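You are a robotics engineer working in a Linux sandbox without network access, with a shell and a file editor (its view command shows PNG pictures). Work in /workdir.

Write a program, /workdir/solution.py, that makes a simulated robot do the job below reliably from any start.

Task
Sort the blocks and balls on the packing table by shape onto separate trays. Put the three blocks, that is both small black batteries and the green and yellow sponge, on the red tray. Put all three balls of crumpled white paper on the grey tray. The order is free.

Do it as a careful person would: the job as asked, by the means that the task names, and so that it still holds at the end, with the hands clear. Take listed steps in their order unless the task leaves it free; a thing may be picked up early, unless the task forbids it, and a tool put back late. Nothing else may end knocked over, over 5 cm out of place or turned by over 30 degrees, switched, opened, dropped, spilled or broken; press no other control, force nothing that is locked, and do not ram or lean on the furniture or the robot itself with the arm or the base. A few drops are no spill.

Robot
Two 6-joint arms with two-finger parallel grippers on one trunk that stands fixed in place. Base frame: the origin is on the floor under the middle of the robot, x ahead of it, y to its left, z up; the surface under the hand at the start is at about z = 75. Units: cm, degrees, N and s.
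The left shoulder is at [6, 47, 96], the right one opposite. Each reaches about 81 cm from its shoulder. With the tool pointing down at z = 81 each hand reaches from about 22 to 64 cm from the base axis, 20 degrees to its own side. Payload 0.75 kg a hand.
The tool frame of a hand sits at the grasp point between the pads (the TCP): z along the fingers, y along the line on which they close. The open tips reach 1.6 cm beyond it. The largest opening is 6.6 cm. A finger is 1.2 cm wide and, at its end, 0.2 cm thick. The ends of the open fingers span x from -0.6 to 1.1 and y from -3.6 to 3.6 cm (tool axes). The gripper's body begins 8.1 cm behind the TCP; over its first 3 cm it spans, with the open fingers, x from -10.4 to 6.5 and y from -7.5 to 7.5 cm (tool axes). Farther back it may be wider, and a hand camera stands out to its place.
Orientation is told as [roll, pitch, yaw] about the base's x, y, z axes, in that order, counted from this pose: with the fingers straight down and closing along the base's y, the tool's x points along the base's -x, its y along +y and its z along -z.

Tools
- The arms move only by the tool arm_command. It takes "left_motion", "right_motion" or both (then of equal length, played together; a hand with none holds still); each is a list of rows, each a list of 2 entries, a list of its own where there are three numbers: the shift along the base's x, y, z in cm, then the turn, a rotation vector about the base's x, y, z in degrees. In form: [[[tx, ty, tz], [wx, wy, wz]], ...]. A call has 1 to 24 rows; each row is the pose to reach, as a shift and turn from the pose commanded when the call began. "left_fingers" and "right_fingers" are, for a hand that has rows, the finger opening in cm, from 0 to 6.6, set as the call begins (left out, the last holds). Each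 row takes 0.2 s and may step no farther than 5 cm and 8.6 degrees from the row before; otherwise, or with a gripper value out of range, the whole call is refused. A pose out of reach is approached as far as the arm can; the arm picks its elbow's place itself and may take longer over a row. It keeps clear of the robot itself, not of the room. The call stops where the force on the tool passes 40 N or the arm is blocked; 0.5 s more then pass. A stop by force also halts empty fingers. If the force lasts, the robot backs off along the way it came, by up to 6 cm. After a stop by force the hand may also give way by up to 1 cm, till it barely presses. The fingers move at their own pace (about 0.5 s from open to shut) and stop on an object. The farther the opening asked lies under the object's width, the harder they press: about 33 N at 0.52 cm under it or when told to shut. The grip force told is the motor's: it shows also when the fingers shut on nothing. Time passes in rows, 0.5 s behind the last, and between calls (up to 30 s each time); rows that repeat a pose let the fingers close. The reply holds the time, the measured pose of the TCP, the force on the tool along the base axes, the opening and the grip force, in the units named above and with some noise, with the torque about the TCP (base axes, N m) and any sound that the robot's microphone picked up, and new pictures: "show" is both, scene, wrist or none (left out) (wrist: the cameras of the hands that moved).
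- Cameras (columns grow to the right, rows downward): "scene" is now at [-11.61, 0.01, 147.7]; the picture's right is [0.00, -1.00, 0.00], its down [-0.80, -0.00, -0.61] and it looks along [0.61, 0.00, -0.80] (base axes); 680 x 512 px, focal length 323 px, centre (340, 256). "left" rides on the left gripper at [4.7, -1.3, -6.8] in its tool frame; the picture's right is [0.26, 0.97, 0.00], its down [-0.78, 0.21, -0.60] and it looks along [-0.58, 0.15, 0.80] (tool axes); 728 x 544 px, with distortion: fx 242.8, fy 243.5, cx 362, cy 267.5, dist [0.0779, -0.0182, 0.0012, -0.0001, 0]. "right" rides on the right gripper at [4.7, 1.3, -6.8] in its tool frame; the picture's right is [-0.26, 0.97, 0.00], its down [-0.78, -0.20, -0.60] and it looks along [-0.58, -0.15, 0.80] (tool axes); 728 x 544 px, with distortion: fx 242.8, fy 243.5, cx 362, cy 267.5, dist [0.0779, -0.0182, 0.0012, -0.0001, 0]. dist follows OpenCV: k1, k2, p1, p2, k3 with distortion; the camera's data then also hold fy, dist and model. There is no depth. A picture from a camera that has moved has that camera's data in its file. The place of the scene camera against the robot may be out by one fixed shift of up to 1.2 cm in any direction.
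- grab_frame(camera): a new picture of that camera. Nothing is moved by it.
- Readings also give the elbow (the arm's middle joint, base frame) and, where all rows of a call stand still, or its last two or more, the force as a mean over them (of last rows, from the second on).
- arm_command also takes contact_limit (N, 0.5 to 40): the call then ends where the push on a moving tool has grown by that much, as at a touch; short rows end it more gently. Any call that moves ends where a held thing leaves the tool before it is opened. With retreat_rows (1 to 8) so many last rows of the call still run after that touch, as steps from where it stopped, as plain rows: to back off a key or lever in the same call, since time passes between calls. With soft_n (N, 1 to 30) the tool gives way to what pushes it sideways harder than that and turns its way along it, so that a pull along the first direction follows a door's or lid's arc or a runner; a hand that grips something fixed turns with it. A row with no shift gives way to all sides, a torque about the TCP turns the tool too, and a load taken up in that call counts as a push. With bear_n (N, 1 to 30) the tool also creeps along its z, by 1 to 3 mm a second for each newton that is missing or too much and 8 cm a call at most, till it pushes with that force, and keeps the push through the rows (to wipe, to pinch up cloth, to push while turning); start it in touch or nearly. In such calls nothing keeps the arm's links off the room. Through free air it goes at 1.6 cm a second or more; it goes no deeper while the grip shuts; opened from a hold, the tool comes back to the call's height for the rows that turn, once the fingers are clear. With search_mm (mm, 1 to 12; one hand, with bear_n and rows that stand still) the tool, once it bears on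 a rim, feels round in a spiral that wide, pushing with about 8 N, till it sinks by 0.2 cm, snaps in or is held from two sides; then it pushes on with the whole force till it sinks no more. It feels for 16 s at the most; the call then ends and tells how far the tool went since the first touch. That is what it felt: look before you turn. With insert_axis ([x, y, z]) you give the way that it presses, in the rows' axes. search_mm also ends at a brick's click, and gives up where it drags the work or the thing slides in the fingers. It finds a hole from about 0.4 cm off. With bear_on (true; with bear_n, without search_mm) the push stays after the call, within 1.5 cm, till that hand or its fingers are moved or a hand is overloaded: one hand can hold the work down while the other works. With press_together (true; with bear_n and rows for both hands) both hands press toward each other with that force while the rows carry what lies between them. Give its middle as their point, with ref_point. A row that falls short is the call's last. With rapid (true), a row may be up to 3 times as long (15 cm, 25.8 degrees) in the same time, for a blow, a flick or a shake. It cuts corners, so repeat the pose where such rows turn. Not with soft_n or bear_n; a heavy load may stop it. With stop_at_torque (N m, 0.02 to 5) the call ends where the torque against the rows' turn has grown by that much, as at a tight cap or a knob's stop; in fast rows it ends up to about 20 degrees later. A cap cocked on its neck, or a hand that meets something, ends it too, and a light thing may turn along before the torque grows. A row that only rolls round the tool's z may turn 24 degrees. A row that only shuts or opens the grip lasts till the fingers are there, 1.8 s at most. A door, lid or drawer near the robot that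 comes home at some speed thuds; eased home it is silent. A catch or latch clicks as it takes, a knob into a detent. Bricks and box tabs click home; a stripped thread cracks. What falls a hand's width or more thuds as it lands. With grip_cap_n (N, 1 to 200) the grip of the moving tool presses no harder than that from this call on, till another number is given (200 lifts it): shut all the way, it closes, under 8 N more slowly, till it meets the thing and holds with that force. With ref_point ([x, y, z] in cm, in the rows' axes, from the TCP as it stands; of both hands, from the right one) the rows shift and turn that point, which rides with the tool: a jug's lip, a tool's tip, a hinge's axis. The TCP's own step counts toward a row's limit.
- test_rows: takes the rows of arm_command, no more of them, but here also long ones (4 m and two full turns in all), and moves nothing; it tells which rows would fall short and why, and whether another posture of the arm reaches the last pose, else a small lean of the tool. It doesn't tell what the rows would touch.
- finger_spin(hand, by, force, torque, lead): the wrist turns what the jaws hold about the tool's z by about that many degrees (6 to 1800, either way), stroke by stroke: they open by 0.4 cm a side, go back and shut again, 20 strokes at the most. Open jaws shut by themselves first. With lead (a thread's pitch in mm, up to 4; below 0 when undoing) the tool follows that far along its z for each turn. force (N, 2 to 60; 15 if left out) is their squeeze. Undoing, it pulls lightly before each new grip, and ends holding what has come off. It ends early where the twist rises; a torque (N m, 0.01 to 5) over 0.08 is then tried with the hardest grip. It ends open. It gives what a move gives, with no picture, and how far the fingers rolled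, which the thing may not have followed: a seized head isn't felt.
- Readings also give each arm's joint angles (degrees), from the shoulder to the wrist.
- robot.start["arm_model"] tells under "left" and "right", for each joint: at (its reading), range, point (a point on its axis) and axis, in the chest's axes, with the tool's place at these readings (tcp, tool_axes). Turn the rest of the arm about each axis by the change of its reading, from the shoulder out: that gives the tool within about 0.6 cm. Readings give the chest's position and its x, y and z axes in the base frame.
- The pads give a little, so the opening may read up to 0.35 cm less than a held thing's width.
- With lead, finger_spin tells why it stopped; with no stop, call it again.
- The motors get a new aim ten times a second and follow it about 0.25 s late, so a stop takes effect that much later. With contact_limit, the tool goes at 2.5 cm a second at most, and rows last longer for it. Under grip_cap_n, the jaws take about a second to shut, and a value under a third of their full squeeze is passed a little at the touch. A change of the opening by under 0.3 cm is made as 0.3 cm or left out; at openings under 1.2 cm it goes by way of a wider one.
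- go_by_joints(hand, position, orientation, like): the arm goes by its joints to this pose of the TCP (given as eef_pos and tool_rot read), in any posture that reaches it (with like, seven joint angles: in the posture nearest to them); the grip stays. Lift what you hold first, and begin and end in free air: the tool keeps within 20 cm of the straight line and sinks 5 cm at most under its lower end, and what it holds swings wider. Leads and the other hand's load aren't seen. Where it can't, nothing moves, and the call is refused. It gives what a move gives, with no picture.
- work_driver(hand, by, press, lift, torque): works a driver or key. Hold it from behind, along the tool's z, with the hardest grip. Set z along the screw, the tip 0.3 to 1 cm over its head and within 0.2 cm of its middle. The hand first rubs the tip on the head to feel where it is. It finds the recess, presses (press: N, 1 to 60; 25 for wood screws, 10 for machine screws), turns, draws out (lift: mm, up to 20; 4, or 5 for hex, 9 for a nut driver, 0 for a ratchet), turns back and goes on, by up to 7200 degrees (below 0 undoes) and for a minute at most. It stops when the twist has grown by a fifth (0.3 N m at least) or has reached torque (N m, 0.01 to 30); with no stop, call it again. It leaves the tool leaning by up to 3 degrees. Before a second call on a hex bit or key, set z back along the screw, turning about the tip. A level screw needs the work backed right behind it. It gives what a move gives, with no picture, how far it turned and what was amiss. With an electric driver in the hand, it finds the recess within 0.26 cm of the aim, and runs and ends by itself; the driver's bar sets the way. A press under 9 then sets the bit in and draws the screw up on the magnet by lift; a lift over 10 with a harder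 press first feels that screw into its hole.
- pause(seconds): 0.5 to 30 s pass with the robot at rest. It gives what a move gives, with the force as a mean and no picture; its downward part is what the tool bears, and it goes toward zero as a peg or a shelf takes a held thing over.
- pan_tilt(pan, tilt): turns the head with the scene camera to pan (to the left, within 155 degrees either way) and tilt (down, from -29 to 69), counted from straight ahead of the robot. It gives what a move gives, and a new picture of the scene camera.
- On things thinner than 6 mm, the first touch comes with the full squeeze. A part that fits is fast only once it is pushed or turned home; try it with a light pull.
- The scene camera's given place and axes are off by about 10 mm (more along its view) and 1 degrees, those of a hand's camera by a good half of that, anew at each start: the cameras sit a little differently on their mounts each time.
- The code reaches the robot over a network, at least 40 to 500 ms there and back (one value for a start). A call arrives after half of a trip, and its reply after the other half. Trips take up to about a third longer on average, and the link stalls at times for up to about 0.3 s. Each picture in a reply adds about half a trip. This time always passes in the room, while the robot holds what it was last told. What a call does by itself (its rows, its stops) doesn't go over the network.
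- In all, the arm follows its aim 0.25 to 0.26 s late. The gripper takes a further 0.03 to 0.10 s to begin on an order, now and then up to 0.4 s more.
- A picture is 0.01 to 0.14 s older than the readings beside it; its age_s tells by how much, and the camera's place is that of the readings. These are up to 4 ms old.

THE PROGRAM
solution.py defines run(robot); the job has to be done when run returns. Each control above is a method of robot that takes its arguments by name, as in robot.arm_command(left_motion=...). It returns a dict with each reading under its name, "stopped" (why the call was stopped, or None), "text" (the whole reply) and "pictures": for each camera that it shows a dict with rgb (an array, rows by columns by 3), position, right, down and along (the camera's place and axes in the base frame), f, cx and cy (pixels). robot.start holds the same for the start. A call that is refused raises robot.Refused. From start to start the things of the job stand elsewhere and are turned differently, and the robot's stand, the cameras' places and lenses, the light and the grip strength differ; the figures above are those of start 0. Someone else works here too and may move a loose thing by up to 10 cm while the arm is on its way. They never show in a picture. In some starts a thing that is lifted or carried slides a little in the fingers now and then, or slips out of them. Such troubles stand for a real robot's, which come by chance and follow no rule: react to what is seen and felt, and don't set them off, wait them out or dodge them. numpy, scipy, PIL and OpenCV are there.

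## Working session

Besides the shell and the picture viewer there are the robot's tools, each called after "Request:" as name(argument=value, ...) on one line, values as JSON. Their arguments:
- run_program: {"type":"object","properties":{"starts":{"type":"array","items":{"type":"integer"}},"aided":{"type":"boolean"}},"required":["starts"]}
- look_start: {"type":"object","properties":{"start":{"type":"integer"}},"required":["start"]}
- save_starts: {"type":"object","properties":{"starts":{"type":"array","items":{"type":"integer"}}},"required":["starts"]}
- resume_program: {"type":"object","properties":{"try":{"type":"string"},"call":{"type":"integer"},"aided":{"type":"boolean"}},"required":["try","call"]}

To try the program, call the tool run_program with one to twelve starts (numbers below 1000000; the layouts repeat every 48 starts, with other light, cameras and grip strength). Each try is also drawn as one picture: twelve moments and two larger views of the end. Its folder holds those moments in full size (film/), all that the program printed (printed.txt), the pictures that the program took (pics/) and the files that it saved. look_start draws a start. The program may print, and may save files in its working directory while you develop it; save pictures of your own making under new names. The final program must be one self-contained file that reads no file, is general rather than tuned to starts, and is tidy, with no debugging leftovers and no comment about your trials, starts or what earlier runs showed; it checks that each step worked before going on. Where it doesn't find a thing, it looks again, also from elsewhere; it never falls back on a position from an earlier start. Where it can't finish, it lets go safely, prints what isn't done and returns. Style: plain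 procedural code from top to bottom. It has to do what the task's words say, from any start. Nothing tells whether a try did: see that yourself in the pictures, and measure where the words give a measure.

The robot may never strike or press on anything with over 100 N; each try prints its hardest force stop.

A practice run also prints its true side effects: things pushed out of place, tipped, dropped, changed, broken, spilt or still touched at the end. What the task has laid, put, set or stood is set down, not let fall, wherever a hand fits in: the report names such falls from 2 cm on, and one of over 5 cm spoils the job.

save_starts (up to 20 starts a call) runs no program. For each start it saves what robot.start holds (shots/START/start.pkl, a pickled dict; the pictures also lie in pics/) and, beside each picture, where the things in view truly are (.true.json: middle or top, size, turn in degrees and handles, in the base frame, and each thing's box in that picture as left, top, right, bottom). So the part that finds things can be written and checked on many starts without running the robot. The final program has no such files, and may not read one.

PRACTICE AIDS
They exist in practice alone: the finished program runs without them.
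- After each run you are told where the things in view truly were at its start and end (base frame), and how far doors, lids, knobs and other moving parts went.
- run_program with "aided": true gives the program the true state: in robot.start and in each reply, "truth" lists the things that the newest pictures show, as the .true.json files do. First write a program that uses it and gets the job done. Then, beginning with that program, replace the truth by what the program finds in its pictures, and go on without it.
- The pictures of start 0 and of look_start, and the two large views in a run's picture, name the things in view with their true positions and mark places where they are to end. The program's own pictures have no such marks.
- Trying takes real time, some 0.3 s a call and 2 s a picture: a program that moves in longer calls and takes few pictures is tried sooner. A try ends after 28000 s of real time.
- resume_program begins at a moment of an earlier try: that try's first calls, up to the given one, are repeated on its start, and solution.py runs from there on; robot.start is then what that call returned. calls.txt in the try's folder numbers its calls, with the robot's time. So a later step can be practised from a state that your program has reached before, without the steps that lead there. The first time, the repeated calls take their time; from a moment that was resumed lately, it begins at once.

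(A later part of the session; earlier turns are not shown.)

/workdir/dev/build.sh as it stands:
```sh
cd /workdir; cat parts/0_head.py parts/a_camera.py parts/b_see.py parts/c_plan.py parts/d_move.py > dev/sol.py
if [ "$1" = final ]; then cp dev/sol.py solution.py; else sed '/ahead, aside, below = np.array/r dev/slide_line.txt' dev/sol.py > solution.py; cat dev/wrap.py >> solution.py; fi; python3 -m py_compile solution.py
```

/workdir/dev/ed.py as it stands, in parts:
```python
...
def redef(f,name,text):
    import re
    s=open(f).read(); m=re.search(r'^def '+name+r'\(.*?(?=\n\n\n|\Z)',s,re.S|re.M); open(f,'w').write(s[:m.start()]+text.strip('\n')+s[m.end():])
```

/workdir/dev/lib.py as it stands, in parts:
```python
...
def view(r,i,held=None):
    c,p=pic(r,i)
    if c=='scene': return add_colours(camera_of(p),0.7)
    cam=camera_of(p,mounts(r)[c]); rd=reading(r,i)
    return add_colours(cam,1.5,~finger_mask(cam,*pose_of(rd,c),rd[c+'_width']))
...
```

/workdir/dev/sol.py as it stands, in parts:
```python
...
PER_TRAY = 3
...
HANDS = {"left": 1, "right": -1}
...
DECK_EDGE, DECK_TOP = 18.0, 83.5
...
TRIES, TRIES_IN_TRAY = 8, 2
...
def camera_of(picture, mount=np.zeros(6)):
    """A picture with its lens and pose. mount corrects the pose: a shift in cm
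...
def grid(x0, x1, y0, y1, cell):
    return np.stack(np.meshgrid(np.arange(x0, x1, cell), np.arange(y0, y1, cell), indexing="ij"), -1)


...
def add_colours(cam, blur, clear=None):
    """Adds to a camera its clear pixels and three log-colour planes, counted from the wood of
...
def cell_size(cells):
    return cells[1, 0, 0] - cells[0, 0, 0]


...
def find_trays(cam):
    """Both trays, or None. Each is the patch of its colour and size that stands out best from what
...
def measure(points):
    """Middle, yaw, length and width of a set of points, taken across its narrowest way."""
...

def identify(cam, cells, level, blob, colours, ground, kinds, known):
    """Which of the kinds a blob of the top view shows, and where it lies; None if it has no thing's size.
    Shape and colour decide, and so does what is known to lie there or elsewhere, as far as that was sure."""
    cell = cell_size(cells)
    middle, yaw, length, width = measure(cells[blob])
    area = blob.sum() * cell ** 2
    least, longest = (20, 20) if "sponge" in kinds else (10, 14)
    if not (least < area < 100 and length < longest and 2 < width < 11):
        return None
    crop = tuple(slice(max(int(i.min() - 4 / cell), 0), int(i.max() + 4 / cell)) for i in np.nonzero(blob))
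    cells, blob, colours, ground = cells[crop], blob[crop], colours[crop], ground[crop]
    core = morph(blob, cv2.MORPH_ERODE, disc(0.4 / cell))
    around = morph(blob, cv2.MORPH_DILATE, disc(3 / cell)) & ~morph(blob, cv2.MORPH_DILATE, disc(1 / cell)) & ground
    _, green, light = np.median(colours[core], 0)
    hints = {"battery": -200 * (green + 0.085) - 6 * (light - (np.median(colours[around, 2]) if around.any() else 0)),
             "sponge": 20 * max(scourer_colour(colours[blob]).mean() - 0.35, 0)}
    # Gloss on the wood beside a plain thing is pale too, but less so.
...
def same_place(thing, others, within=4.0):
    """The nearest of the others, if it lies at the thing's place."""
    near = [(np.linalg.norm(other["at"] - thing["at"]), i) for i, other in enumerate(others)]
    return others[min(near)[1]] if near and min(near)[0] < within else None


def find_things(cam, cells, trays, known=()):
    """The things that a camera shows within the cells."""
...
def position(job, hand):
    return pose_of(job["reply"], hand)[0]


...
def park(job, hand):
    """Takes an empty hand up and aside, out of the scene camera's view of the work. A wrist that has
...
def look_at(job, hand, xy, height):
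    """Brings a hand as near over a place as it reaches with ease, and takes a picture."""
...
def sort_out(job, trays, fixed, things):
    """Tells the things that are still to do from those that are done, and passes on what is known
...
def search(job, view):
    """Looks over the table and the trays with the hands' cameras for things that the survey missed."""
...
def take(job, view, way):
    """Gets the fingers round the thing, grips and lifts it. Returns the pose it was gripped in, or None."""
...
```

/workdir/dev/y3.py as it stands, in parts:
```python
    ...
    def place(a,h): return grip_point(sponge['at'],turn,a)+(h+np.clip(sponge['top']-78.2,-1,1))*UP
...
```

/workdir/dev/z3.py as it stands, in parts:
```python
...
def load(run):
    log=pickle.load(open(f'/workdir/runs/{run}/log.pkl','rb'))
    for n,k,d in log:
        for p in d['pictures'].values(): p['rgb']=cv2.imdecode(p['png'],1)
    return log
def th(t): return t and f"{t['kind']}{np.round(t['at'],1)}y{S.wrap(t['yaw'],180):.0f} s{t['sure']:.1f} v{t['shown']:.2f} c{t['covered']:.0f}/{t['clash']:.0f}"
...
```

```bash
cd /workdir && cat parts/d_move.py
```

```text
# ---------------------------------------------------------------- moving
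# "job" holds the robot, its last readings and what has been learnt about the cameras and things.

def pose_of(reply, hand):
    """A hand's place and its axes."""
    rotation = Rotation.from_euler("xyz", reply[hand + "_tool_rot"], degrees=True).as_matrix()
    return np.array(reply[hand + "_eef_pos"], float), rotation @ DOWN


def position(job, hand):
    return pose_of(job["reply"], hand)[0]


def turn_of(job, hand):
    _, across, fingers = pose_of(job["reply"], hand)[1].T
    yaw = np.degrees(np.arctan2(-across[0], across[1]))
    return make_turn(yaw, *np.degrees(np.arcsin([fingers[:2] @ heading(yaw)[0], across[2]])))


def holds(job, hand):
    return job["grips"][hand] and job["reply"][hand + "_width"] > 1.0


def command(job, hand, rows, fingers=None, **options):
    """Plays rows and returns why they were stopped, if they were."""
    if fingers is not None:
        options[hand + "_fingers"] = float(fingers)
        job["grips"][hand] = fingers == 0
    job["reply"] = job["robot"].arm_command(**{hand + "_motion": rows}, **options)
    return job["reply"]["stopped"]


def move(job, hand, goal, turn, step=4.0, **options):
    """Goes straight to a pose, turning the way round that the wrist allows. The rows count from
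    the commanded pose, so a move by the measured error also takes up the joints' lag."""
    start, ends = position(job, hand), np.array([turn_of(job, hand), turn])
    bearings = bearing(hand, [start, goal])
    ends[:, 0] = bearings + wrap(ends[:, 0] - bearings)
    distance, angle = np.linalg.norm(goal - start), np.linalg.norm(ends[1] - ends[0])
    count = int(np.ceil(max(distance / step, angle / min(7.0, 5 * step), 1)))
    places = np.linspace(start, goal, count + 1)
    turns = Rotation.from_matrix(tool_axes(np.linspace(*ends, count + 1)))
    for first in range(0, count, 24):
        rows = [[(places[i] - places[first]).tolist(), (turns[i] * turns[first].inv()).as_rotvec(degrees=True).tolist()]
                for i in range(first + 1, min(first + 24, count) + 1)]
        stopped = command(job, hand, rows, **options)
        if stopped:
            return stopped
    return None


def settle(job, hand, goal, turn, across, tries):
    """Nudges the hand until it reads close to the pose, above all across the fingers.
    Friction swallows small nudges, so each aims a little beyond."""
    left = at_height(heading(turn[0])[1], 0.0)
    for _ in range(tries):
        error = goal - position(job, hand)
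        if abs(error @ left) < across and np.linalg.norm(error) < 0.5:
            break
        stopped = move(job, hand, goal + 0.1 * np.sign(error @ left) * left, turn, 1.0)
        if stopped:
            return stopped
    return None


def sink(job, hand, goal, turn, way=UP):
    """Lowers the hand along a way to the goal, a centimetre at a time, unless something bears it.
    Friction hides a touch in the force alone, so a hand that stalls tells it. Returns the height left."""
    moving, stalls, held = False, 0, holds(job, hand)
    for _ in range(18):
        left = position(job, hand)[2] - goal[2]
        if left < 0.3 or holds(job, hand) != held:
            break
        asked = min(left, 1.0)
        stopped = move(job, hand, goal + (left - asked) * way / way[2], turn, 0.5)
        stalled = left - (position(job, hand)[2] - goal[2]) < 0.45 * asked
        stalls = stalls + 1 if stalled else 0
        borne = job["reply"][hand + "_wrist_force"][2] > (11 if stalled and moving else 20)
        if stopped or borne or stalls > (0 if moving and left < 1.0 else 3):
            break
        moving = moving or not stalled
    return position(job, hand)[2] - goal[2]


def set_fingers(job, hand, opening, rows=3, **options):
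    command(job, hand, [[[0, 0, 0], [0, 0, 0]]] * rows, opening, **options)


def open_wide(job, hand):
    """Fingers that open on the move or against a thing may stop short; a stroke at rest takes them all the way."""
    for opening in (OPEN - 0.8, OPEN):
        set_fingers(job, hand, opening)


def rise(job, hand, height, step=2.0, way=UP):
    """Goes up along a way to a height, if below it. The first centimetres of a command only undo the friction."""
    held = holds(job, hand)
    for _ in range(3):
        climb = height - position(job, hand)[2]
        count = int(np.ceil(climb / step))
        if climb < 1 or holds(job, hand) != held:
            break
        command(job, hand, [[(way / way[2] * climb * (i + 1) / count).tolist(), [0, 0, 0]] for i in range(count)])


def park(job, hand):
    """Takes an empty hand up and aside, out of the scene camera's view of the work. A wrist that has
    flipped over on the way is turned back."""
    goal = np.array([33.0, 52.0 * HANDS[hand], 103.0])
    for _ in range(3):
        if np.linalg.norm(goal - position(job, hand)) < 5:
            break
        rise(job, hand, CARRY_HEIGHT + 2)
        here = position(job, hand)
        if here[0] > 42:
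            move(job, hand, np.array([38.0, here[1] + 8 * HANDS[hand], 95.0]), make_turn(bearing(hand, here), 5.0))
        move(job, hand, goal, make_turn(0.0, 0.0), fingers=OPEN)
    if abs(job["reply"][hand + "_joint angles"][4]) > 90:
        with contextlib.suppress(job["robot"].Refused):
            job["reply"] = job["robot"].go_by_joints(hand=hand, position=goal.tolist(), orientation=[0, 0, 0],
                                                     like=job["robot"].start[hand + "_joint angles"])


# ---------------------------------------------------------------- looking

def scene_shift(job):
    """From what the scene camera shows to where the hands find it, by all measurements so far."""
    return np.median(job["shifts"], 0) if job["shifts"] else np.zeros(2)


def scene_view(job):
    cam = camera_of(job["robot"].grab_frame(camera="scene")["pictures"]["scene"])
    cam["at"][:2] += scene_shift(job)
    return add_colours(cam, 0.7)


def hand_view(job, hand):
    """A picture by the camera of an empty hand, with the fingers masked. The first few tell how
    the camera sits. The hand creeps after a move, so its place is read anew from the camera's."""
    frames, opening = job["frames"][hand], job["reply"][hand + "_width"]
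    tcp, axes = pose_of(job["robot"].start, hand)
    picture = job["robot"].grab_frame(camera=hand)["pictures"][hand]
    if len(frames) < 5 and opening > OPEN - 0.03:
        frames.append(picture)
        job["mount"][hand] = fit_mount(frames, tcp, axes)
    then, now = (camera_of(shot, job["mount"][hand]) for shot in (frames[0], picture))
    job["reply"] = {**job["reply"], hand + "_eef_pos": now["at"] + then["axes"] @ (tcp - then["at"]) @ now["axes"]}
    return add_colours(now, 1.5, ~finger_mask(then, tcp, axes, opening))


def look_at(job, hand, xy, height):
    """Brings a hand as near over a place as it reaches with ease, and takes a picture."""
    yaw = bearing(hand, xy)
    poses = [(at_height(xy - short * heading(yaw)[0], height), make_turn(yaw, lean))
             for short in range(0, 50, 2) for lean in (0.0, 5.0, 10.0)]
    move(job, hand, *min(poses, key=lambda pose: max(strain(hand, *pose), 0.5)))
    return hand_view(job, hand)


def near_corner(tray, side):
    return tray["at"] + np.multiply(tray["size"], [-0.5, side / 2]) @ np.array(heading(tray["yaw"]))


def align_scene(job, tray):
    """The scene camera is centimetres off. Each hand looks at its near corner of the red tray from
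    close by, which tells the shift between what that camera shows and where the hands go."""
    shifts = []
    for hand, side in HANDS.items():
        look_at(job, hand, near_corner(tray, side), 99.0)
        cam, seen = look_at(job, hand, near_corner(tray, side), 91.0), tray
        for _ in range(2):
            seen = fit_tray(cam, seen, near_corner(seen, side), 10.0)
        shift = near_corner(seen, side) - near_corner(tray, side)
        if seen["covered"] > max(40, 4 * seen["clash"]) and np.linalg.norm(shift) < 7:
            shifts.append(shift)
        park(job, hand)
    if not shifts or np.linalg.norm(shifts[0] - shifts[-1]) > 3:
        return False
    job["shifts"].append(np.mean(shifts, 0))
    job["known"] = [{**thing, "at": thing["at"] + scene_shift(job)} for thing in job["known"]]
    return True


def realign_scene(job, way, found):
    """Where a hand finds a thing tells the scene camera's shift anew, unless the thing has been moved.
    The place to put it follows."""
    error, before = found["at"] - way["thing"]["at"], scene_shift(job)
    if np.linalg.norm(error) < 3.5:
        job["shifts"].append(before + error)
        way["put"] = way["put"][0] + scene_shift(job) - before, way["put"][1]


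def sort_out(job, trays, fixed, things):
    """Tells the things that are still to do from those that are done, and passes on what is known
    of them. A thing that was set down in its tray counts even while it can't be made out there.
    A block that fell into its tray is set down anew; a ball hardly shows on the grey, so it is left there."""
    for thing in things:
        fresh = {"tried": [], "relayed": 0, "placed": False, "fell": thing["tray"] == job["fell"] == "red"}
        old = same_place(thing, job["known"]) or {**thing, **fresh}
        thing.update({key: old[key] for key in fresh}, edge=job["edge"],
                     sure=max(thing["sure"], old["sure"] * (old["kind"] == thing["kind"])))
    for name in trays:
        unseen = [old for old in job["known"] if old["placed"] and old["tray"] == name and not same_place(old, things)]
        things = things + unseen[:max(PER_TRAY - sum(thing["tray"] == name for thing in things), 0)]
    job["known"] = things
    view = {"trays": trays, "fixed": list(fixed), "todo": [], "done": []}
    for thing in things:
        inside = tray_under(thing["at"], trays) == thing["tray"]
        hopeful = len(thing["tried"]) < (TRIES_IN_TRAY if inside else TRIES)
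        view["done" if inside and not thing["fell"] else "todo" if hopeful else "fixed"].append(thing)
    return view


def survey(job):
    """What the scene camera shows of the trays and things, or None if it finds no trays however it is turned."""
    for pan, tilt in ((None, None), (0, 46), (18, 50), (-18, 50), (0, 60)):
        if pan is not None:
            job["reply"] = job["robot"].pan_tilt(pan=pan, tilt=tilt)
        cam = scene_view(job)
        trays = find_trays(cam)
        if trays:
            job["edge"] = table_front(cam)
            fixed = fixed_boxes(trays) + find_overhangs(cam, trays["red"]) + job["blocked"]
            return sort_out(job, trays, fixed, find_things(cam, grid(12, 90, -66, 66, 0.25), trays, job["known"]))
    return None


def search(job, view):
    """Looks over the table and the trays with the hands' cameras for things that the survey missed."""
    things = list(job["known"])
    for hand, side in HANDS.items():
        places = [np.array([x, side * y]) for x, y in ((42, 42), (27, 36), (26, 18), (26, 0), (38, 0), (40, 20))]
        for xy in places + [tray["at"] - [6, 0] for tray in view["trays"].values()]:
            cam = look_at(job, hand, xy, 97.0)
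            x, y, _ = position(job, hand)
            for thing in find_things(cam, grid(x - 20, x + 25, y - 24, y + 24, 0.15), view["trays"], things):
                count = sum(other["tray"] == thing["tray"] and len(other.get("tried", [])) < TRIES for other in things)
                if count < PER_TRAY and thing["shown"] > 0.8 and not same_place(thing, things, 5.5):
                    things.append(thing)
        park(job, hand)
    return sort_out(job, view["trays"], view["fixed"], things)


def sight(job, hand, thing, trays, within):
    """The thing as the hand's camera shows it now, or None if there is none at its place."""
    cam, (x, y) = hand_view(job, hand), thing["at"]
    if 0 < box_distance(thing["at"], trays["grey"]) < 10:
        trays = {**trays, "grey": fit_tray(cam, trays["grey"], thing["at"], 20.0, spare=6.5)}
    known = [thing] + [old for old in job["known"] if not same_place(old, [thing])]
    seen = find_things(cam, grid(x - 18, x + 18, y - 18, y + 18, 0.1), trays, known)
    seen = same_place(thing, [other for other in seen if other["shown"] > 0.3], within)
    if thing["kind"] == "sponge":
        guesses = [thing] + ([{**thing, **seen}] if seen and seen["kind"] == "sponge" else [])
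        fits = [fit_sponge(cam, guess, guess["at"]) for guess in guesses]
        sponge = min(fits, key=lambda fit: fit["clash"] - fit["covered"])
        if sponge["covered"] > max(20, 4 * sponge["clash"]):
            return sponge
    return seen and {**thing, **seen}


# ---------------------------------------------------------------- handling

def home_in(job, view, way):
    """Brings the open fingers right over the thing by the hand's camera, first from afar, then from close by.
    Returns the thing as seen and the turn to grip it with, or None if it is not as planned."""
    hand, offset, thing, turn = way["hand"], way["offset"], way["thing"], way["grip"]
    kind, seen, afar, opening = thing["kind"], thing, None, OPEN
    move(job, hand, backed_off(grip_point(thing["at"], turn, offset), turn, LOOK_BACK) + 3 * UP, turn, fingers=OPEN)
    for _ in range(6):
        tcp = grip_point(seen["at"], turn, offset)
        lowest = placed(finger_points(opening), tcp, turn)[:, 2].min()
        back = LOOK_BACK if afar is None else (thing["top"] + 1.3 - lowest) / -tool_axes(turn)[2, 2]
        goal = backed_off(tcp, turn, back)
        if move(job, hand, goal, turn, 1.5, fingers=opening) or settle(job, hand, goal, turn, 0.4, 2):
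            return None
        before, seen = seen, sight(job, hand, seen, view["trays"], 5.0 + len(thing["tried"]))
        if seen is None or seen["kind"] != kind:
            thing.update(seen or {})
            return None
        twist = 0.0 if kind == "ball" else wrap(seen["yaw"] - turn[0], 180)
        jump = np.linalg.norm(seen["at"] - before["at"])
        if afar is not None and jump < 1.8 and abs(twist) < 12:
            # The hand's true tilt differs from its reading, so the place drifts as the hand comes nearer.
            across = heading(turn[0])[1]
            drift = np.clip((seen["at"] - afar) @ across, -0.6, 0.6) * 2.5 / (LOOK_BACK - back)
            return {**seen, "at": seen["at"] + drift * across}, turn + [twist, 0, 0]
        shift = seen["at"] - thing["at"]
        boxes = obstacles(view, thing, shift if np.linalg.norm(shift) < 2 else 0.0)
        costs, turns = grip_options(hand, offset, {**seen, "tried": thing["tried"] + [(hand, turn, -1.0)]}, boxes)
        (cost,), (best,) = match_leans(kind, costs, way["put"][1][1:2])
        if cost > TOO_COSTLY:
            return None
        if np.abs(wrap(turns[best] - turn)).max() > 20 or (afar is not None and jump > 3):
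            afar = None
            rise(job, hand, CARRY_HEIGHT)
        elif afar is None:
            afar = seen["at"]
        turn = turns[best]
        room = clearance(placed(finger_points(OPEN), grip_point(seen["at"], turn, offset), turn), boxes)
        opening = OPEN if room > 1.3 else narrow_opening(kind)
    return None


def come_down(job, hand, thing, turn):
    """Lowers the open fingers round a thing till their tips are just over the table, as a ball pops out
    unless it lies well on the pads. Returns the thing if they got down."""
    tcp = backed_off(grip_point(thing["at"], turn, -PAD_MIDDLE * (thing["kind"] == "ball")), turn, -DIP)
    slant = -tool_axes(turn)[:, 2]
    settle(job, hand, tcp + slant * (position(job, hand)[2] - 0.3 - tcp[2]) / slant[2], turn, 0.25, 4)
    return thing if sink(job, hand, tcp, turn, slant) < 0.9 else None


def slide_in(job, hand, sponge, turn, offset):
    """The sponge barely fits between the fingers and flips if one comes down on its edge, so their tips go down at
    its end and slide along its upper edges, a step for each picture. If they push it along, they back off and aim
    farther to the side that caught. Once astride, they sink. Returns the sponge as last seen if they got round it."""
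    def grip_place(offset, lift=SKIM):
        misfit = np.clip(sponge["top"] - KINDS["sponge"]["top"], -1.2, 1.2)
        return grip_point(sponge["at"], turn, offset) + (lift + misfit) * UP

    way = np.sign(offset)
    entry = at_height(grip_place(way * RUN_UP)[:2], position(job, hand)[2] + 2.5)
    open_wide(job, hand)
    if move(job, hand, entry, turn, 1.5) or sink(job, hand, grip_place(way * RUN_UP), turn) > 0.9:
        return None
    first, pushes, caught, astride, sides = sponge, 0, False, False, []
    aim = HANDS[hand] * (0.1 if way > 0 else -0.15)  # The camera looks from one side.
    for _ in range(50):
        before, sponge = sponge, fit_sponge(hand_view(job, hand), sponge, position(job, hand)[:2])
        turned = wrap(sponge["yaw"] - before["yaw"], 180)
        turn = turn + [wrap(sponge["yaw"] - turn[0], 180), 0, 0]
        inward, left = (way * at_height(axis, 0.0) for axis in heading(turn[0]))
        ahead, aside, below = np.array([inward, left, -UP]) @ (grip_place(0, 0.3) + aim * left - position(job, hand))
        pushed = not caught and ahead < 5.8 and (sponge["at"] - before["at"]) @ inward[:2] > 0.32
        pushes = pushes + 1 if pushed else 0
        if sponge["clash"] > 0.3 * sponge["covered"] or abs(turned) > 20:
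            break
        if astride and ahead < SHALLOW_GRIP and below < 0.35:
            return sponge
        if np.linalg.norm(sponge["at"] - first["at"]) > SHOVE:
            break
        caught = pushes > (2 if ahead < SHALLOW_GRIP + 0.6 else 0)
        astride = not caught and ahead < SHALLOW_GRIP + (0.3 if pushed or astride else -0.2)
        if pushed:
            sides.append(np.sign(4 * aside - turned))
            stride = 0.14 if caught and -sides[-1] not in sides else 0.07
            aim = np.clip(aim + sides[-1] * stride, -0.35, 0.35)
        next_ahead = RUN_UP - 0.8 if caught else max(ahead - 0.65, min(ahead, abs(offset)))
        goal = grip_place(way * next_ahead, 0.3 if astride else SKIM) + aim * left
        if move(job, hand, goal, turn, 0.6) or settle(job, hand, goal, turn, 0.4 if caught else 0.1, 8):
            break
    move(job, hand, position(job, hand) - 3 * inward, turn_of(job, hand), 0.6)
    return None


def take(job, view, way):
    """Gets the fingers round the thing, grips and lifts it. Returns the pose it was gripped in, or None."""
    hand, found = way["hand"], home_in(job, view, way)
    if not found:
        return None
    way["grip"] = found[1]
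    realign_scene(job, way, found[0])
    seen = slide_in(job, hand, *found, way["offset"]) if way["offset"] else come_down(job, hand, *found)
    if not seen:
        return None
    set_fingers(job, hand, 0.0, 6, grip_cap_n=seen["force"])
    gripped = position(job, hand), turn_of(job, hand)
    if way["offset"]:
        way["offset"] = (seen["at"] - gripped[0][:2]) @ heading(gripped[1][0])[0]
    if holds(job, hand):
        # The lift leads away from the table's front edge, and from whatever a rolled hand leans away from.
        inward = np.array([0.35, 0.0, 0.0]) * (seen["at"][0] < job["edge"] + 7)
        rise(job, hand, CARRY_HEIGHT, 1.5, inward - tool_axes(way["grip"] * [1, 0, 1])[:, 2])
    return gripped if holds(job, hand) else None


def carry(job, hand, xy, turn, via_x):
    """Carries the held thing over a place, by way of the free table. Returns whether it got there."""
    stage = np.array([min(via_x, xy[0]), xy[1], CARRY_HEIGHT])
    for goal, step in ((stage, 3.0), (at_height(xy, CARRY_HEIGHT - 0.7), 2.0)):
        if holds(job, hand):
            move(job, hand, goal, turn, step)
    for _ in range(3):
        if not holds(job, hand) or np.linalg.norm(position(job, hand)[:2] - xy) < 1.0:
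            break
        move(job, hand, goal, turn, 1.0)
    return holds(job, hand) and np.linalg.norm(position(job, hand)[:2] - xy) < 1.5


def let_go(job, hand, opening=OPEN):
    set_fingers(job, hand, min(OPEN, max(opening, job["reply"][hand + "_width"] + 1.2)))
    rise(job, hand, CARRY_HEIGHT, 1.0)


def leave_sponge(job, hand):
    """The open fingers are hardly wider than the sponge, so it would jam between them as they rise. They open
    a centimetre up, which lets it slide down to their tips, and once more a little higher in case it clings."""
    def creep_up(height):
        for _ in range(10):
            climb = height - position(job, hand)[2]
            if climb < 0.35:
                break
            command(job, hand, [[[0, 0, min(climb, 0.8)], [0, 0, 0]]])

    rest = position(job, hand)[2]
    creep_up(rest + 1.15)
    set_fingers(job, hand, OPEN)
    creep_up(rest + 2.6)
    open_wide(job, hand)


def set_down(job, view, way, gripped):
    """Sets the held thing down at its place. If something is in the way there, the thing goes back
    to where it was taken. Returns whether it got to its place."""
    hand, thing, (xy, turn) = way["hand"], way["thing"], way["put"]
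    xy, (was_at, was_turn) = short_of(xy, turn[0], way["offset"]), gripped
    rest = max(was_at[2] - TRAY_FLOOR * bool(tray_under(was_at[:2], view["trays"])), GRIP_HEIGHT) + way["floor"] + 0.1
    front = min(tray["at"][0] - tray["size"][0] / 2 for tray in view["trays"].values()) - 4
    there = (carry(job, hand, xy, turn, front if way["floor"] else np.inf)
             and sink(job, hand, at_height(xy, rest), turn) < 1.8 and holds(job, hand))
    if holds(job, hand) and not there:
        job["blocked"].append(make_box(xy, 0.0, (0.5, 0.5), TABLE + 1))
        rise(job, hand, CARRY_HEIGHT, 1.5)
        carry(job, hand, was_at[:2], was_turn, np.inf)
        if holds(job, hand):
            sink(job, hand, was_at, was_turn)
    job["fell"] = thing["tray"] if not holds(job, hand) and position(job, hand)[2] > rest + 2 else None
    if job["fell"]:
        print(f"A {thing['kind']} slipped from the fingers and fell.")
    if thing["kind"] == "sponge" and holds(job, hand):
        leave_sponge(job, hand)
    let_go(job, hand, narrow_opening(thing["kind"]))
    return there


def transfer(job, view, way):
    """Takes one thing to its place, and notes how that went."""
    hand, thing = way["hand"], way["thing"]
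    gripped = take(job, view, way)
    if gripped and set_down(job, view, way, gripped):
        thing.update(at=way["put"][0], yaw=way["put"][1][0], tried=[], sure=4.0, fell=False,
                     placed=not way["via"] and thing["kind"] != "sponge", relayed=thing["relayed"] + bool(way["via"]))
    else:
        thing["tried"] = thing["tried"] + [(hand, way["grip"], 3.0)]
        if job["grips"][hand]:
            let_go(job, hand, narrow_opening(thing["kind"]))
    park(job, hand)


def lacking(view):
    """Words for what each tray still lacks."""
    counts = {name: PER_TRAY - sum(thing["tray"] == name for thing in view["done"]) for name in TRAYS}
    return [f"{count} of {PER_TRAY} things not set down on the {name} tray"
            for name, count in counts.items() if count > 0]


def sort_things(job):
    """Does the job. Returns words for what is left undone."""
    for hand in HANDS:
        park(job, hand)
    job["reply"] = job["robot"].pan_tilt(pan=0, tilt=54)
    for _ in range(3):
        view = survey(job)
        if view is None or align_scene(job, view["trays"]["red"]):
            break
    for rounds_left in range(ROUNDS, -1, -1):
        view = survey(job)
        if view is None:
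            return ["the trays were not found"]
        if lacking(view) and not view["todo"]:
            view = search(job, view)
        way = rounds_left and view["todo"] and plan(view)
        if not way:
            return lacking(view)
        transfer(job, view, way)


def run(robot):
    job = {"robot": robot, "reply": robot.start, "grips": dict.fromkeys(HANDS, False),
           "shifts": [], "mount": dict.fromkeys(HANDS, np.zeros(6)), "known": [], "blocked": [], "fell": None,
           "edge": DECK_EDGE, "frames": {hand: [robot.start["pictures"][hand]] for hand in HANDS}}
    try:
        undone = sort_things(job)
    except robot.Refused as refusal:
        undone = [f"the robot refused a move ({refusal})"]
        for hand in HANDS:
            if holds(job, hand):
                sink(job, hand, at_height(position(job, hand)[:2], GRIP_HEIGHT), turn_of(job, hand))
                let_go(job, hand)
            park(job, hand)
    if undone:
        print("Not done: " + "; ".join(undone))
    else:
        print("Done: the blocks are on the red tray, the balls on the grey tray.")
```

```bash
cd /workdir && cat dev/z2.py && echo ------- && cat dev/z3.py && echo ------ && cat dev/z4.py && echo ----- && cat dev/wrap.py && ls dev && ls -d runs/* 2>/dev/null | tail -5; ls
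```

```text
CASES = [(21.2, 123), (21.6, 90), (21.2, 50), (21.8, 105), (21.3, 5), (21.0, 140), (21.5, 70), (22.0, 88)]
def sort_things(job):
    for hand in HANDS:
        park(job, hand)
    job["reply"] = job["robot"].pan_tilt(pan=0, tilt=54)
    view = survey(job); align_scene(job, view["trays"]["red"])
    seed = int(abs(job["robot"].start["left_eef_pos"][0]) * 100)
    for case in range(2):
        x, yaw = CASES[(seed + case) % len(CASES)]
        view = survey(job)
        step = round((view["trays"]["grey"]["at"][0] - 58) / 5); x += {1: 3.8, 0: -0.3, -1: -0.3}[step]; print("edge step", step, job["edge"])
        bats = [t for t in view["todo"] if t["kind"] == "battery"]
        if not bats: break
        thing = min(bats, key=lambda t: t["at"][1]); boxes = obstacles(view, thing)
        best = None
        for hand in HANDS:
            c0, t0 = grip_options(hand, 0, thing, boxes)
            for y in np.arange(-26, 27, 2.0):
                ghost = {**thing, "at": np.array([x, y]), "yaw": yaw}
                gap = min(gap_between(ghost, o) for o in view["todo"] if o is not thing)
                c1, t1 = grip_options(hand, 0, ghost, boxes)
                tot = c0 + c1 + crowding(gap, 4.0) + (LEANS / 10) ** 2
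                i = tot.argmin()
                if best is None or tot[i] < best[0]: best = (tot[i], hand, t0[i], t1[i], ghost["at"])
        _, hand, grip, put, xy = best
        _say("CASE", x, yaw, best)
        way = {"thing": thing, "hand": hand, "offset": 0, "grip": grip, "put": (xy.copy(), put), "floor": 0.0, "via": None}
        g = take(job, view, way)
        if not g:
            let_go(job, hand); park(job, hand); print("setup failed"); continue
        out = at_height(xy + [3.5, 0], 0.0)
        move(job, hand, out + 86 * UP, put, 2.0); sink(job, hand, out + 77.9 * UP, put)
        goal = grip_point(xy, put, 0) + 0.25 * UP
        move(job, hand, goal, put, 0.6); settle(job, hand, goal, put, 0.2, 3)
        set_fingers(job, hand, job["reply"][hand + "_width"] + 0.7)
        rise(job, hand, 86, 1.0, -tool_axes(put)[:, 2]); park(job, hand)
        thing.update(at=xy, yaw=yaw)
        tries = 0
        while True:
            view = survey(job)
            if tries == 0:
                print("CASE", x, yaw, "true", [(t["centre"], t.get("yaw")) for t in _LOG[-1][2].get("truth", []) if "battery" in t["name"] and t["centre"][0] < x + 2])
            near = [t for t in view["todo"] if np.linalg.norm(t["at"] - xy) < 6 and t["at"][0] < x + 4]
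            if not near:
                if any(np.linalg.norm(t["at"] - xy) < 6 for t in view["fixed"] if "kind" in t): print("  gave up"); break
                if tries and sum(t["kind"] == "battery" for t in view["done"]) > case: print("  done after", tries); break
                near = [t for t in view["todo"] if t["kind"] == "battery" and t["relayed"]]
            if not near:
                view = search(job, view)
                near = [t for t in view["todo"] if np.linalg.norm(t["at"] - xy) < 6 and t["at"][0] < x + 4]
                if not near: print("  not seen"); break
            view["fixed"] += [t for t in view["todo"] if t is not near[0]]; view["todo"] = near[:1]
            way = plan(view)
            if not way: print("  no plan"); break
            transfer(job, view, way); tries += 1
            if tries > 9: print("  too many"); break
    return []
-------
import sys,json,pickle,glob; sys.path.insert(0,'/workdir/dev')
import numpy as np, cv2
import sol as S
def load(run):
    log=pickle.load(open(f'/workdir/runs/{run}/log.pkl','rb'))
    for n,k,d in log:
        for p in d['pictures'].values(): p['rgb']=cv2.imdecode(p['png'],1)
    return log
def th(t): return t and f"{t['kind']}{np.round(t['at'],1)}y{S.wrap(t['yaw'],180):.0f} s{t['sure']:.1f} v{t['shown']:.2f} c{t['covered']:.0f}/{t['clash']:.0f}"
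if __name__=='__main__':
    rows=[]
    for run in('081_start151','081_start152'):
        log=load(run); sc=[i for i,(n,k,d) in enumerate(log) if k.get('camera')=='scene']; print(run,sc,[i for i,(n,k,d) in enumerate(log) if k.get('camera') in('left','right')])
        i=sc[2] if '151' in run else sc[-1]
        rows.append(cv2.resize(log[i][2]['pictures']['scene']['rgb'][260:350,260:480],None,fx=4,fy=4,interpolation=cv2.INTER_CUBIC))
    cv2.imwrite('dev/m0.png',np.clip(np.vstack(rows)[...,::-1]*1.5,0,255))
------
from z3 import *
import inspect
src=inspect.getsource(S.find_things).replace("    things = []\n","    things = []; DBG.update(locals())\n").replace("            if in_work_area","            if DBG.get('v') and place[0]<26: print('   blob',place.round(1),round(blob.sum()*cell**2,1),np.round(measure(cells[blob])[2:],1),'furn',furniture[blob].mean().round(2),'warm',np.median(warm[blob]).round(2))\n            if in_work_area")
S.DBG={'v':1}; exec(src,S.__dict__)
rows=[]
for run,i,shift in(('081_start151',47,[1.25,0.03]),('081_start151',103,[1.7,0.6]),('081_start152',61,[1.19,-0.26])):
    log=load(run); cam=S.camera_of(log[i][2]['pictures']['scene']); cam['at'][:2]+=shift; S.add_colours(cam,0.7); trays=S.find_trays(cam)
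    cells=S.grid(12,90,-66,66,.25)
    print(run,i,[th(t) for t in S.find_things(cam,cells,trays,[]) if t['at'][0]<26]); D=S.DBG
    tv=S.top_view(cam,cam['rgb'],cells,78.0); cr=(slice(0,90),slice(140,340))
    m=np.dstack([D['plain'],D['furniture'],~D['clear']])*255
    rows.append(np.hstack([tv[cr][::-1,::-1]*1.5,m[cr][::-1,::-1]]))
cv2.imwrite('dev/m0.png',cv2.resize(np.clip(np.vstack(rows),0,255).astype(np.uint8)[...,::-1],None,fx=3,fy=3,interpolation=0))
-----


# ---- development logging
import pickle as _pickle, traceback as _tb
_run=run; _LOG=[]; _TXT=[]
def _say(*a): _TXT.append(' '.join(str(x) for x in a))
def _r(v,n=1): return np.round(np.array(v,float),n).tolist()
class _Robot:
    def __init__(s,r): s._r=r; s.start=r.start; s.Refused=r.Refused; s.n=0; s.last=r.start; s._keep('start',{},r.start)
    def _keep(s,name,k,rep):
        d={a:b for a,b in rep.items() if a not in('pictures',)}
        d['pictures']={c:{**{a:b for a,b in p.items() if a!='rgb'},'png':cv2.imencode('.png',p['rgb'])[1]} for c,p in rep.get('pictures',{}).items()}
        _LOG.append((name,k,d))
    def __getattr__(s,name):
        def f(**k):
            rep=getattr(s._r,name)(**k); s.n+=1; s._keep(name,k,rep)
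            if name=='arm_command':
                h='left' if 'left_motion' in k else 'right'; m=k[h+'_motion']
                _say(f'  #{len(_LOG)-1}',h[0],len(m),_r(m[-1][0]),{a:b for a,b in k.items() if 'motion' not in a} or '','->',_r(rep[h+'_eef_pos'],2),_r(turn_of({'reply':rep},h),0),'F',_r(rep[h+'_wrist_force'],0),'w',rep[h+'_width'],rep[h+'_grasp_force'],rep['stopped'] or '',[l for l in rep['text'].split('\n') if 'sound' in l.lower() or 'heard' in l.lower()] or '')
            else: _say(f'  #{len(_LOG)-1}',name,k)
            return rep
        return f
def _th(t): return t and f"{t['kind']}{_r(t['at'],2)}y{wrap(t['yaw'],180):.0f} s{t['sure']:.1f} v{t['shown']:.2f} c{t['covered']:.0f}/{t['clash']:.0f}"
def _hook(name,fmt):
    g=globals()[name]
    def f(*a,**k):
        o=g(*a,**k); _say(name.upper(),fmt(o,a)); return o
    globals()[name]=f
_hook('plan',lambda w,a:w and f"{_th(w['thing'])} {w['hand']} via={w['via']} o{w['offset']} cost {w['cost']:.1f} grip {_r(w['grip'],0)} put {_r(w['put'][0])} {_r(w['put'][1],0)}")
_hook('sight',lambda t,a:_th(t))
_sv=lambda o,a:o and ({n:_r([*t['at'],t['yaw']]) for n,t in o['trays'].items()},len(o['fixed']),'todo',[_th(t) for t in o['todo']],'done',[_th(t) for t in o['done']])
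_hook('survey',_sv); _hook('search',_sv)
_hook('fit_mount',lambda o,a:_r(o,2))
_hook('align_scene',lambda o,a:(o,_r(scene_shift(a[0]),2)))
_hook('realign_scene',lambda o,a:(_r(a[0]['shifts'][-1],2),_r(scene_shift(a[0]),2),_r(a[1]['put'][0],2)))
_hook('home_in',lambda o,a:o and (_r(o[0]['at'],2),_r(o[1],0)))
def _true(job,hand):
    t=[t for t in _LOG[-1][2].get('truth',[]) if t['name']=='sponge']
    return t and (t[0]['centre'],round(measure(np.array(t[0]['corners'])[:,:2])[1]),t[0]['top_z'])
_hook('sink',lambda o,a:round(o,2)); _hook('carry',lambda o,a:o)
_hook('take',lambda o,a:o and (_r(o[0],2),_r(o[1],0))); _hook('set_down',lambda o,a:o)
def run(robot):
    try: _run(_Robot(robot))
    except Exception: _say(_tb.format_exc()); print(_tb.format_exc()[-600:])
    _pickle.dump(_LOG,open('log.pkl','wb')); open('trace.txt','w').write('\n'.join(_TXT)+'\n')
all4.sh
base.py
build.sh
c1.py
c2.py
c3.py
c4.py
c5.py
cam.py
e1.py
e2.py
e3.py
e4.py
e5.py
e6.py
e7.py
e8.py
e9.py
ed.py
ev.py
g.png
g1.py
grid.py
h.png
lib.py
m0.png
m1.png
m1.py
m2.py
m3.py
m4.py
map.py
mont.py
mv.py
nom.pkl
p1.py
p2.py
p3.py
pe.py
pics.py
pp.sh
rows.pkl
s1.py
s2.py
s3.py
s4.py
s5.py
s6.py
s7.py
s8.py
s9.py
sl.py
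slide_line.txt
sol.py
sv.py
t1.py
t2.py
t3.py
t4.py
t5.py
t6.py
t7.py
t8.py
tab.py
tr.sh
u1.py
u2.py
u3.py
u4.py
u5.py
u6.py
u7.py
u8.py
u9.py
v1.py
v10.py
v11.py
v12.py
v2.py
v3.py
v4.py
v5.py
v6.py
v7.py
v8.py
v9.py
wrap.py
x1.py
x10.py
x11.py
x12.py
x13.py
x14.py
x15.py
x16.py
x17.py
x18.py
x19.py
x2.py
x3.py
x4.py
x5.py
x6.py
x7.py
x8.py
x9.py
y0.py
y1.py
y2.py
y3.py
z1.py
z2.py
z3.py
z4.py
runs/081_start151
runs/081_start152
runs/081_start159
runs/081_start160
runs/081_start163
__pycache__
dev
old1
old10
old11
old2
old3
old4
old5
old6
old7
old8
old9
parts
pics
runs
shots
solution.py
start0
```

```bash
cd /workdir && cp -r parts /tmp/parts_before && cp dev/sol.py dev/sol_prev.py && python3 - <<'E'
import sys; sys.path.insert(0,'dev'); from ed import *
sub(B,'''    if not (least < area < 100 and length < longest and 2 < width < 11):
''','''    part = 0.6 if middle[0] < DECK_EDGE + 6 else 1.0  # The deck may hide the rest.
    if not (part * least < area < 100 and length < longest and part * 2 < width < 11):
''')
E
sh dev/build.sh; python3 dev/z4.py; ls runs/*/log.pkl | wc -l; ls runs/*/log.pkl | cut -d/ -f2 | cut -d_ -f1 | sort | uniq -c | tail -30; nproc
```

```text
   blob [ 22.  -16.8] 9.6 [4.7 2.2] furn 0.0 warm -0.58
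   blob [25.1 -6.3] 21.1 [5.8 4.5] furn 0.0 warm -0.43
081_start151 47 ['ball[25.4 -6.4]y-0 s4.0 v0.99 c15/6', 'long ball[ 20.1 -15.5]y-54 s0.4 v0.26 c8/1']
   blob [ 21.9 -16.5] 8.8 [4.7 2. ] furn 0.0 warm -0.57
   blob [25.7 -5.7] 20.4 [5.1 4.6] furn 0.0 warm -0.43
081_start151 103 ['ball[25.9 -5.8]y-41 s4.0 v0.97 c15/6', 'long ball[ 20.  -15.1]y-57 s0.5 v0.24 c7/1']
   blob [22.  -6.4] 14.8 [6.8 2. ] furn 0.0 warm -0.57
   blob [25.3 17.3] 30.9 [7.3 4.6] furn 0.0 warm -0.57
   blob [24.9  5.9] 21.4 [5.5 4.2] furn 0.0 warm -0.42
081_start152 61 ['ball[25.2  6. ]y4 s4.0 v1.00 c16/6', 'battery[25.4 17.4]y-16 s3.3 v0.95 c29/4', 'battery[20.9 -6.4]y-90 s2.3 v0.38 c14/2']
162
      1 022
      4 023
      1 024
      1 025
      3 026
      3 027
      6 028
      6 029
      8 030
      2 031
      4 032
      3 033
      8 034
     10 035
      3 036
      1 037
      8 038
      1 039
      1 040
      1 041
      4 042
      4 043
      8 044
      3 046
      4 047
      6 053
      4 071
      1 074
      4 080
      6 081
2
```

```bash
cd /workdir && cat > dev/z5.py <<'E'
from z3 import *
import os, sol_prev as P
from multiprocessing import Pool
def one(run):
    out=[]
    try: log=load(run)
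    except Exception as e: return [f'{run} load {e}']
    sc=[i for i,(n,k,d) in enumerate(log) if k.get('camera')=='scene']
    for i in sc[1::3]:
        cam=S.camera_of(log[i][2]['pictures']['scene']); S.add_colours(cam,0.7); trays=S.find_trays(cam)
        if not trays: continue
        cells=S.grid(12,36,-66,66,.25)
        small=[]
        orig=S.identify
        def ident(cam,cells,level,blob,*a):
            m,y,l,w=S.measure(cells[blob]); ar=blob.sum()*S.cell_size(cells)**2
            least=20 if 'sponge' in a[2] else 10
            if ar>least and w>2: return None
            r=orig(cam,cells,level,blob,*a)
            if r: small.append((th(r),round(ar,1),round(w,1)))
            return r
        S.identify=ident
        S.find_things(cam,S.grid(12,90,-66,66,.25),trays,[])
        S.identify=orig
        out.append((run,i,small))
    return out
if __name__=='__main__':
    runs=sorted(os.path.basename(os.path.dirname(p)) for p in glob.glob('/workdir/runs/*/log.pkl'))
    n=0
    with Pool(2) as p:
        for o in p.imap(one,runs):
            for r in o:
                n+=1
                if isinstance(r,str) or r[2]: print(r,flush=True)
    print(n,'pictures')
E
time timeout 560 python3 dev/z5.py
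```

```text
004_start0 load not enough values to unpack (expected 3, got 2)
005_start1 load not enough values to unpack (expected 3, got 2)
005_start10 load not enough values to unpack (expected 3, got 2)
005_start2 load not enough values to unpack (expected 3, got 2)
005_start7 load not enough values to unpack (expected 3, got 2)
006_start3 load not enough values to unpack (expected 3, got 2)
('016_start12', 15, [('long ball[ 19.5 -11.8]y-19 s0.4 v0.28 c8/1', np.float64(9.2), np.float64(2.8))])
('016_start12', 76, [('long ball[ 19.5 -12.1]y-13 s0.3 v0.30 c8/2', np.float64(9.6), np.float64(2.8))])
('017_start12', 15, [('long ball[ 19.5 -11.8]y-19 s0.4 v0.29 c8/1', np.float64(9.2), np.float64(2.8))])
('020_start12', 15, [('long ball[ 19.5 -11.8]y-19 s0.4 v0.29 c8/1', np.float64(9.2), np.float64(2.8))])
('021_start12', 15, [('long ball[ 19.5 -11.8]y-19 s0.4 v0.29 c8/1', np.float64(9.2), np.float64(2.8))])
('023_start12', 15, [('long ball[ 19.5 -11.8]y-19 s0.4 v0.28 c8/1', np.float64(9.2), np.float64(2.8))])
('023_start12', 433, [('long ball[ 19.6 -12. ]y-16 s0.1 v0.30 c8/2', np.float64(9.8), np.float64(2.8))])
('081_start147', 155, [('battery[20.4  1.1]y90 s4.0 v0.29 c11/2', np.float64(12.4), np.float64(1.8))])
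423 pictures
real	7m19.669s
user	13m57.542s
sys	0m24.969s
```

```bash
cd /workdir && ls shots/12 shots/12/pics; python3 - <<'E'
import json,glob
for f in glob.glob('shots/12/pics/*scene*.true.json'):
    d=json.load(open(f))
    for t in (d if isinstance(d,list) else d.get('things',d)):
        print(t.get('name'),t.get('centre'),t.get('size'))
E
cat > dev/z6.py <<'E'
from z3 import *
log=load('023_start12')
cam=S.camera_of(log[15][2]['pictures']['scene']); S.add_colours(cam,0.7); trays=S.find_trays(cam)
print([th(t) for t in S.find_things(cam,S.grid(12,90,-66,66,.25),trays,[])])
cv2.imwrite('dev/m0.png',cv2.resize(cam['rgb'][150:380,200:520,::-1],None,fx=3,fy=3,interpolation=cv2.INTER_CUBIC))
E
python3 dev/z6.py
```

```text
shots/12:
pics
start.pkl

shots/12/pics:
000_left.json
000_left.png
000_left.true.json
000_right.json
000_right.png
000_right.true.json
000_scene.json
000_scene.png
000_scene.true.json
printer battery [24.3, -12.1, 76.5] [4.0, 7.0, 3.0]
red tray None [21.0, 33.0]
printer battery [27.3, 12.4, 76.5] [4.0, 7.0, 3.0]
sponge [27.5, -28.2, 76.6] None
crumpled wrapper [33.9, 25.1, 76.8] [9.0, 5.0, 4.0]
grey tray None [19.0, 23.0]
paper ball [29.7, 3.0, 77.2] [5.5, 5.0, 4.5]
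paper ball [28.1, 33.5, 77.2] [5.5, 5.0, 4.5]
red tray [55.0, -5.0, 77.5] [22.0, 34.0, 5.0]
mailer box left flap [55.7, -20.4, 80.8] None
grey tray [53.0, 16.5, 76.5] [20.0, 24.0, 3.0]
long wrapped lamp [55.6, -27.3, 77.4] [5.1, 17.0, 4.2]
green pass sticker [45.0, 30.1, 75.1] [3.6, 3.6, 0.0]
short wrapped lamp [54.3, -32.3, 77.4] [4.4, 13.4, 4.2]
green pass sticker [50.0, 30.5, 75.1] [3.6, 3.6, 0.0]
sticker sheet [50.0, 30.5, 75.0] [7.0, 16.0, 0.0]
['sponge[ 23.2 -27.1]y52 s4.0 v0.74 c51/5', 'battery[22.7 12.7]y-17 s4.0 v0.64 c23/2', 'ball[25.3  3.5]y-1 s4.0 v0.98 c16/6', 'long ball[29.5 25.4]y61 s1.6 v0.99 c32/6', 'long ball[ 19.5 -11.8]y-19 s0.4 v0.28 c8/1', 'ball[23.6 33.6]y10 s0.1 v0.94 c15/6']
```

View /workdir/dev/m0.png

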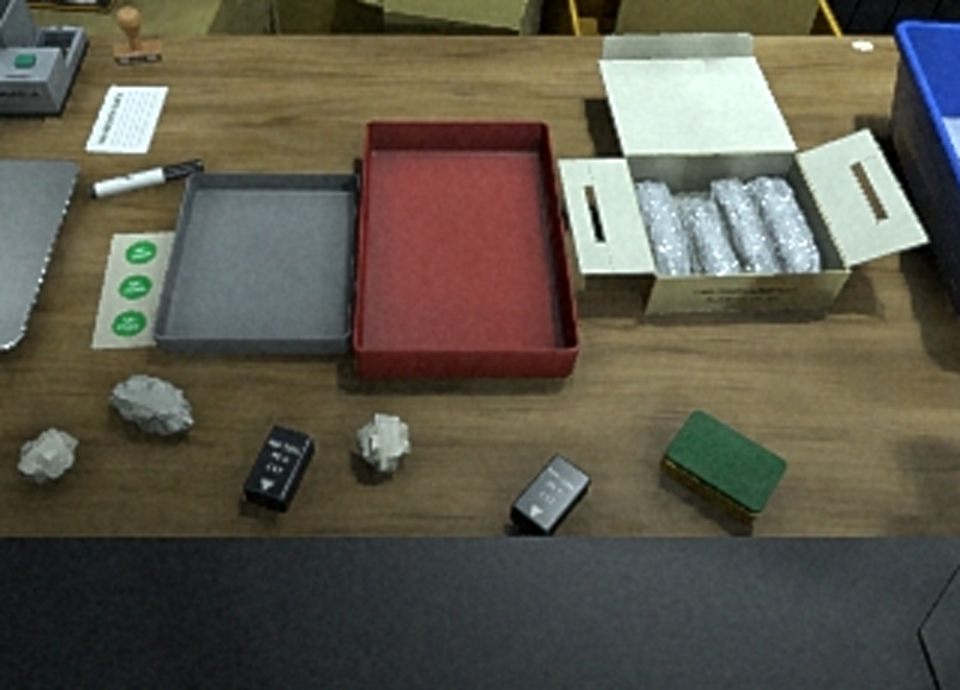

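```bash
cd /workdir && python3 - <<'E'
import sys; sys.path.insert(0,'dev'); from ed import *
sub(B,'''    part = 0.6 if middle[0] < DECK_EDGE + 6 else 1.0  # The deck may hide the rest.
''','''    part = 0.6 if by_deck(middle) else 1.0
''')
sub(B,'''def identify(cam,''','''def by_deck(xy):
    """Whether the robot's deck may hide part of a thing at a place."""
    return xy[0] < DECK_EDGE + 6


def identify(cam,''')
redef(D,'search','''def search(job, view):
    """Looks over the table and the trays with the hands' cameras for things that the survey missed.
    Of more finds than are missing, those count that have not failed before and that fit their shape best."""
    things, finds = list(job["known"]), []
    for hand, side in HANDS.items():
        places = [np.array([x, side * y]) for x, y in ((42, 42), (27, 36), (26, 18), (26, 0), (38, 0), (40, 20))]
        for xy in places + [tray["at"] - [6, 0] for tray in view["trays"].values()]:
            cam = look_at(job, hand, xy, 97.0)
            x, y, _ = position(job, hand)
            seen = find_things(cam, grid(x - 20, x + 25, y - 24, y + 24, 0.15), view["trays"], things)
            finds += [thing for thing in seen if thing["shown"] > (0.3 if by_deck(thing["at"]) else 0.8)]
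        park(job, hand)
    for thing in sorted(finds, key=lambda find: (len((same_place(find, job["failed"]) or {}).get("tried", [])),
                                                 find["clash"] / (find["covered"] + 1) - find["shown"] / 2)):
        count = sum(other["tray"] == thing["tray"] and len(other.get("tried", [])) < TRIES for other in things)
        if count < PER_TRAY and not same_place(thing, things, 5.5):
            things.append(thing)
    return sort_out(job, view["trays"], view["fixed"], things)
''')
sub(D,'''        old = same_place(thing, job["known"]) or {**thing, **fresh}
''','''        old = same_place(thing, job["known"]) or same_place(thing, job["failed"]) or {**thing, **fresh}
''')
sub(D,'''        thing["tried"] = thing["tried"] + [(hand, way["grip"], 3.0)]
''','''        thing["tried"] = thing["tried"] + [(hand, way["grip"], 3.0)]
        job["failed"].append(thing)
''')
sub(D,'''    hand, thing = way["hand"], way["thing"]
    gripped = take(job, view, way)
''','''    hand, thing = way["hand"], way["thing"]
    job["failed"] = [old for old in job["failed"] if not same_place(old, [thing])]
    gripped = take(job, view, way)
''')
sub(D,'''           "edge": DECK_EDGE, "frames"''','''           "failed": [], "edge": DECK_EDGE, "frames"''')
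E
sh dev/build.sh; awk 'length>120' dev/sol.py; cat dev/z2.py >> solution.py; tail -22 dev/sol.py
```

```text
        if not way:
            return lacking(view)
        transfer(job, view, way)


def run(robot):
    job = {"robot": robot, "reply": robot.start, "grips": dict.fromkeys(HANDS, False),
           "shifts": [], "mount": dict.fromkeys(HANDS, np.zeros(6)), "known": [], "blocked": [], "fell": None,
           "failed": [], "edge": DECK_EDGE, "frames": {hand: [robot.start["pictures"][hand]] for hand in HANDS}}
    try:
        undone = sort_things(job)
    except robot.Refused as refusal:
        undone = [f"the robot refused a move ({refusal})"]
        for hand in HANDS:
            if holds(job, hand):
                sink(job, hand, at_height(position(job, hand)[:2], GRIP_HEIGHT), turn_of(job, hand))
                let_go(job, hand)
            park(job, hand)
    if undone:
        print("Not done: " + "; ".join(undone))
    else:
        print("Done: the blocks are on the red tray, the balls on the grey tray.")
```

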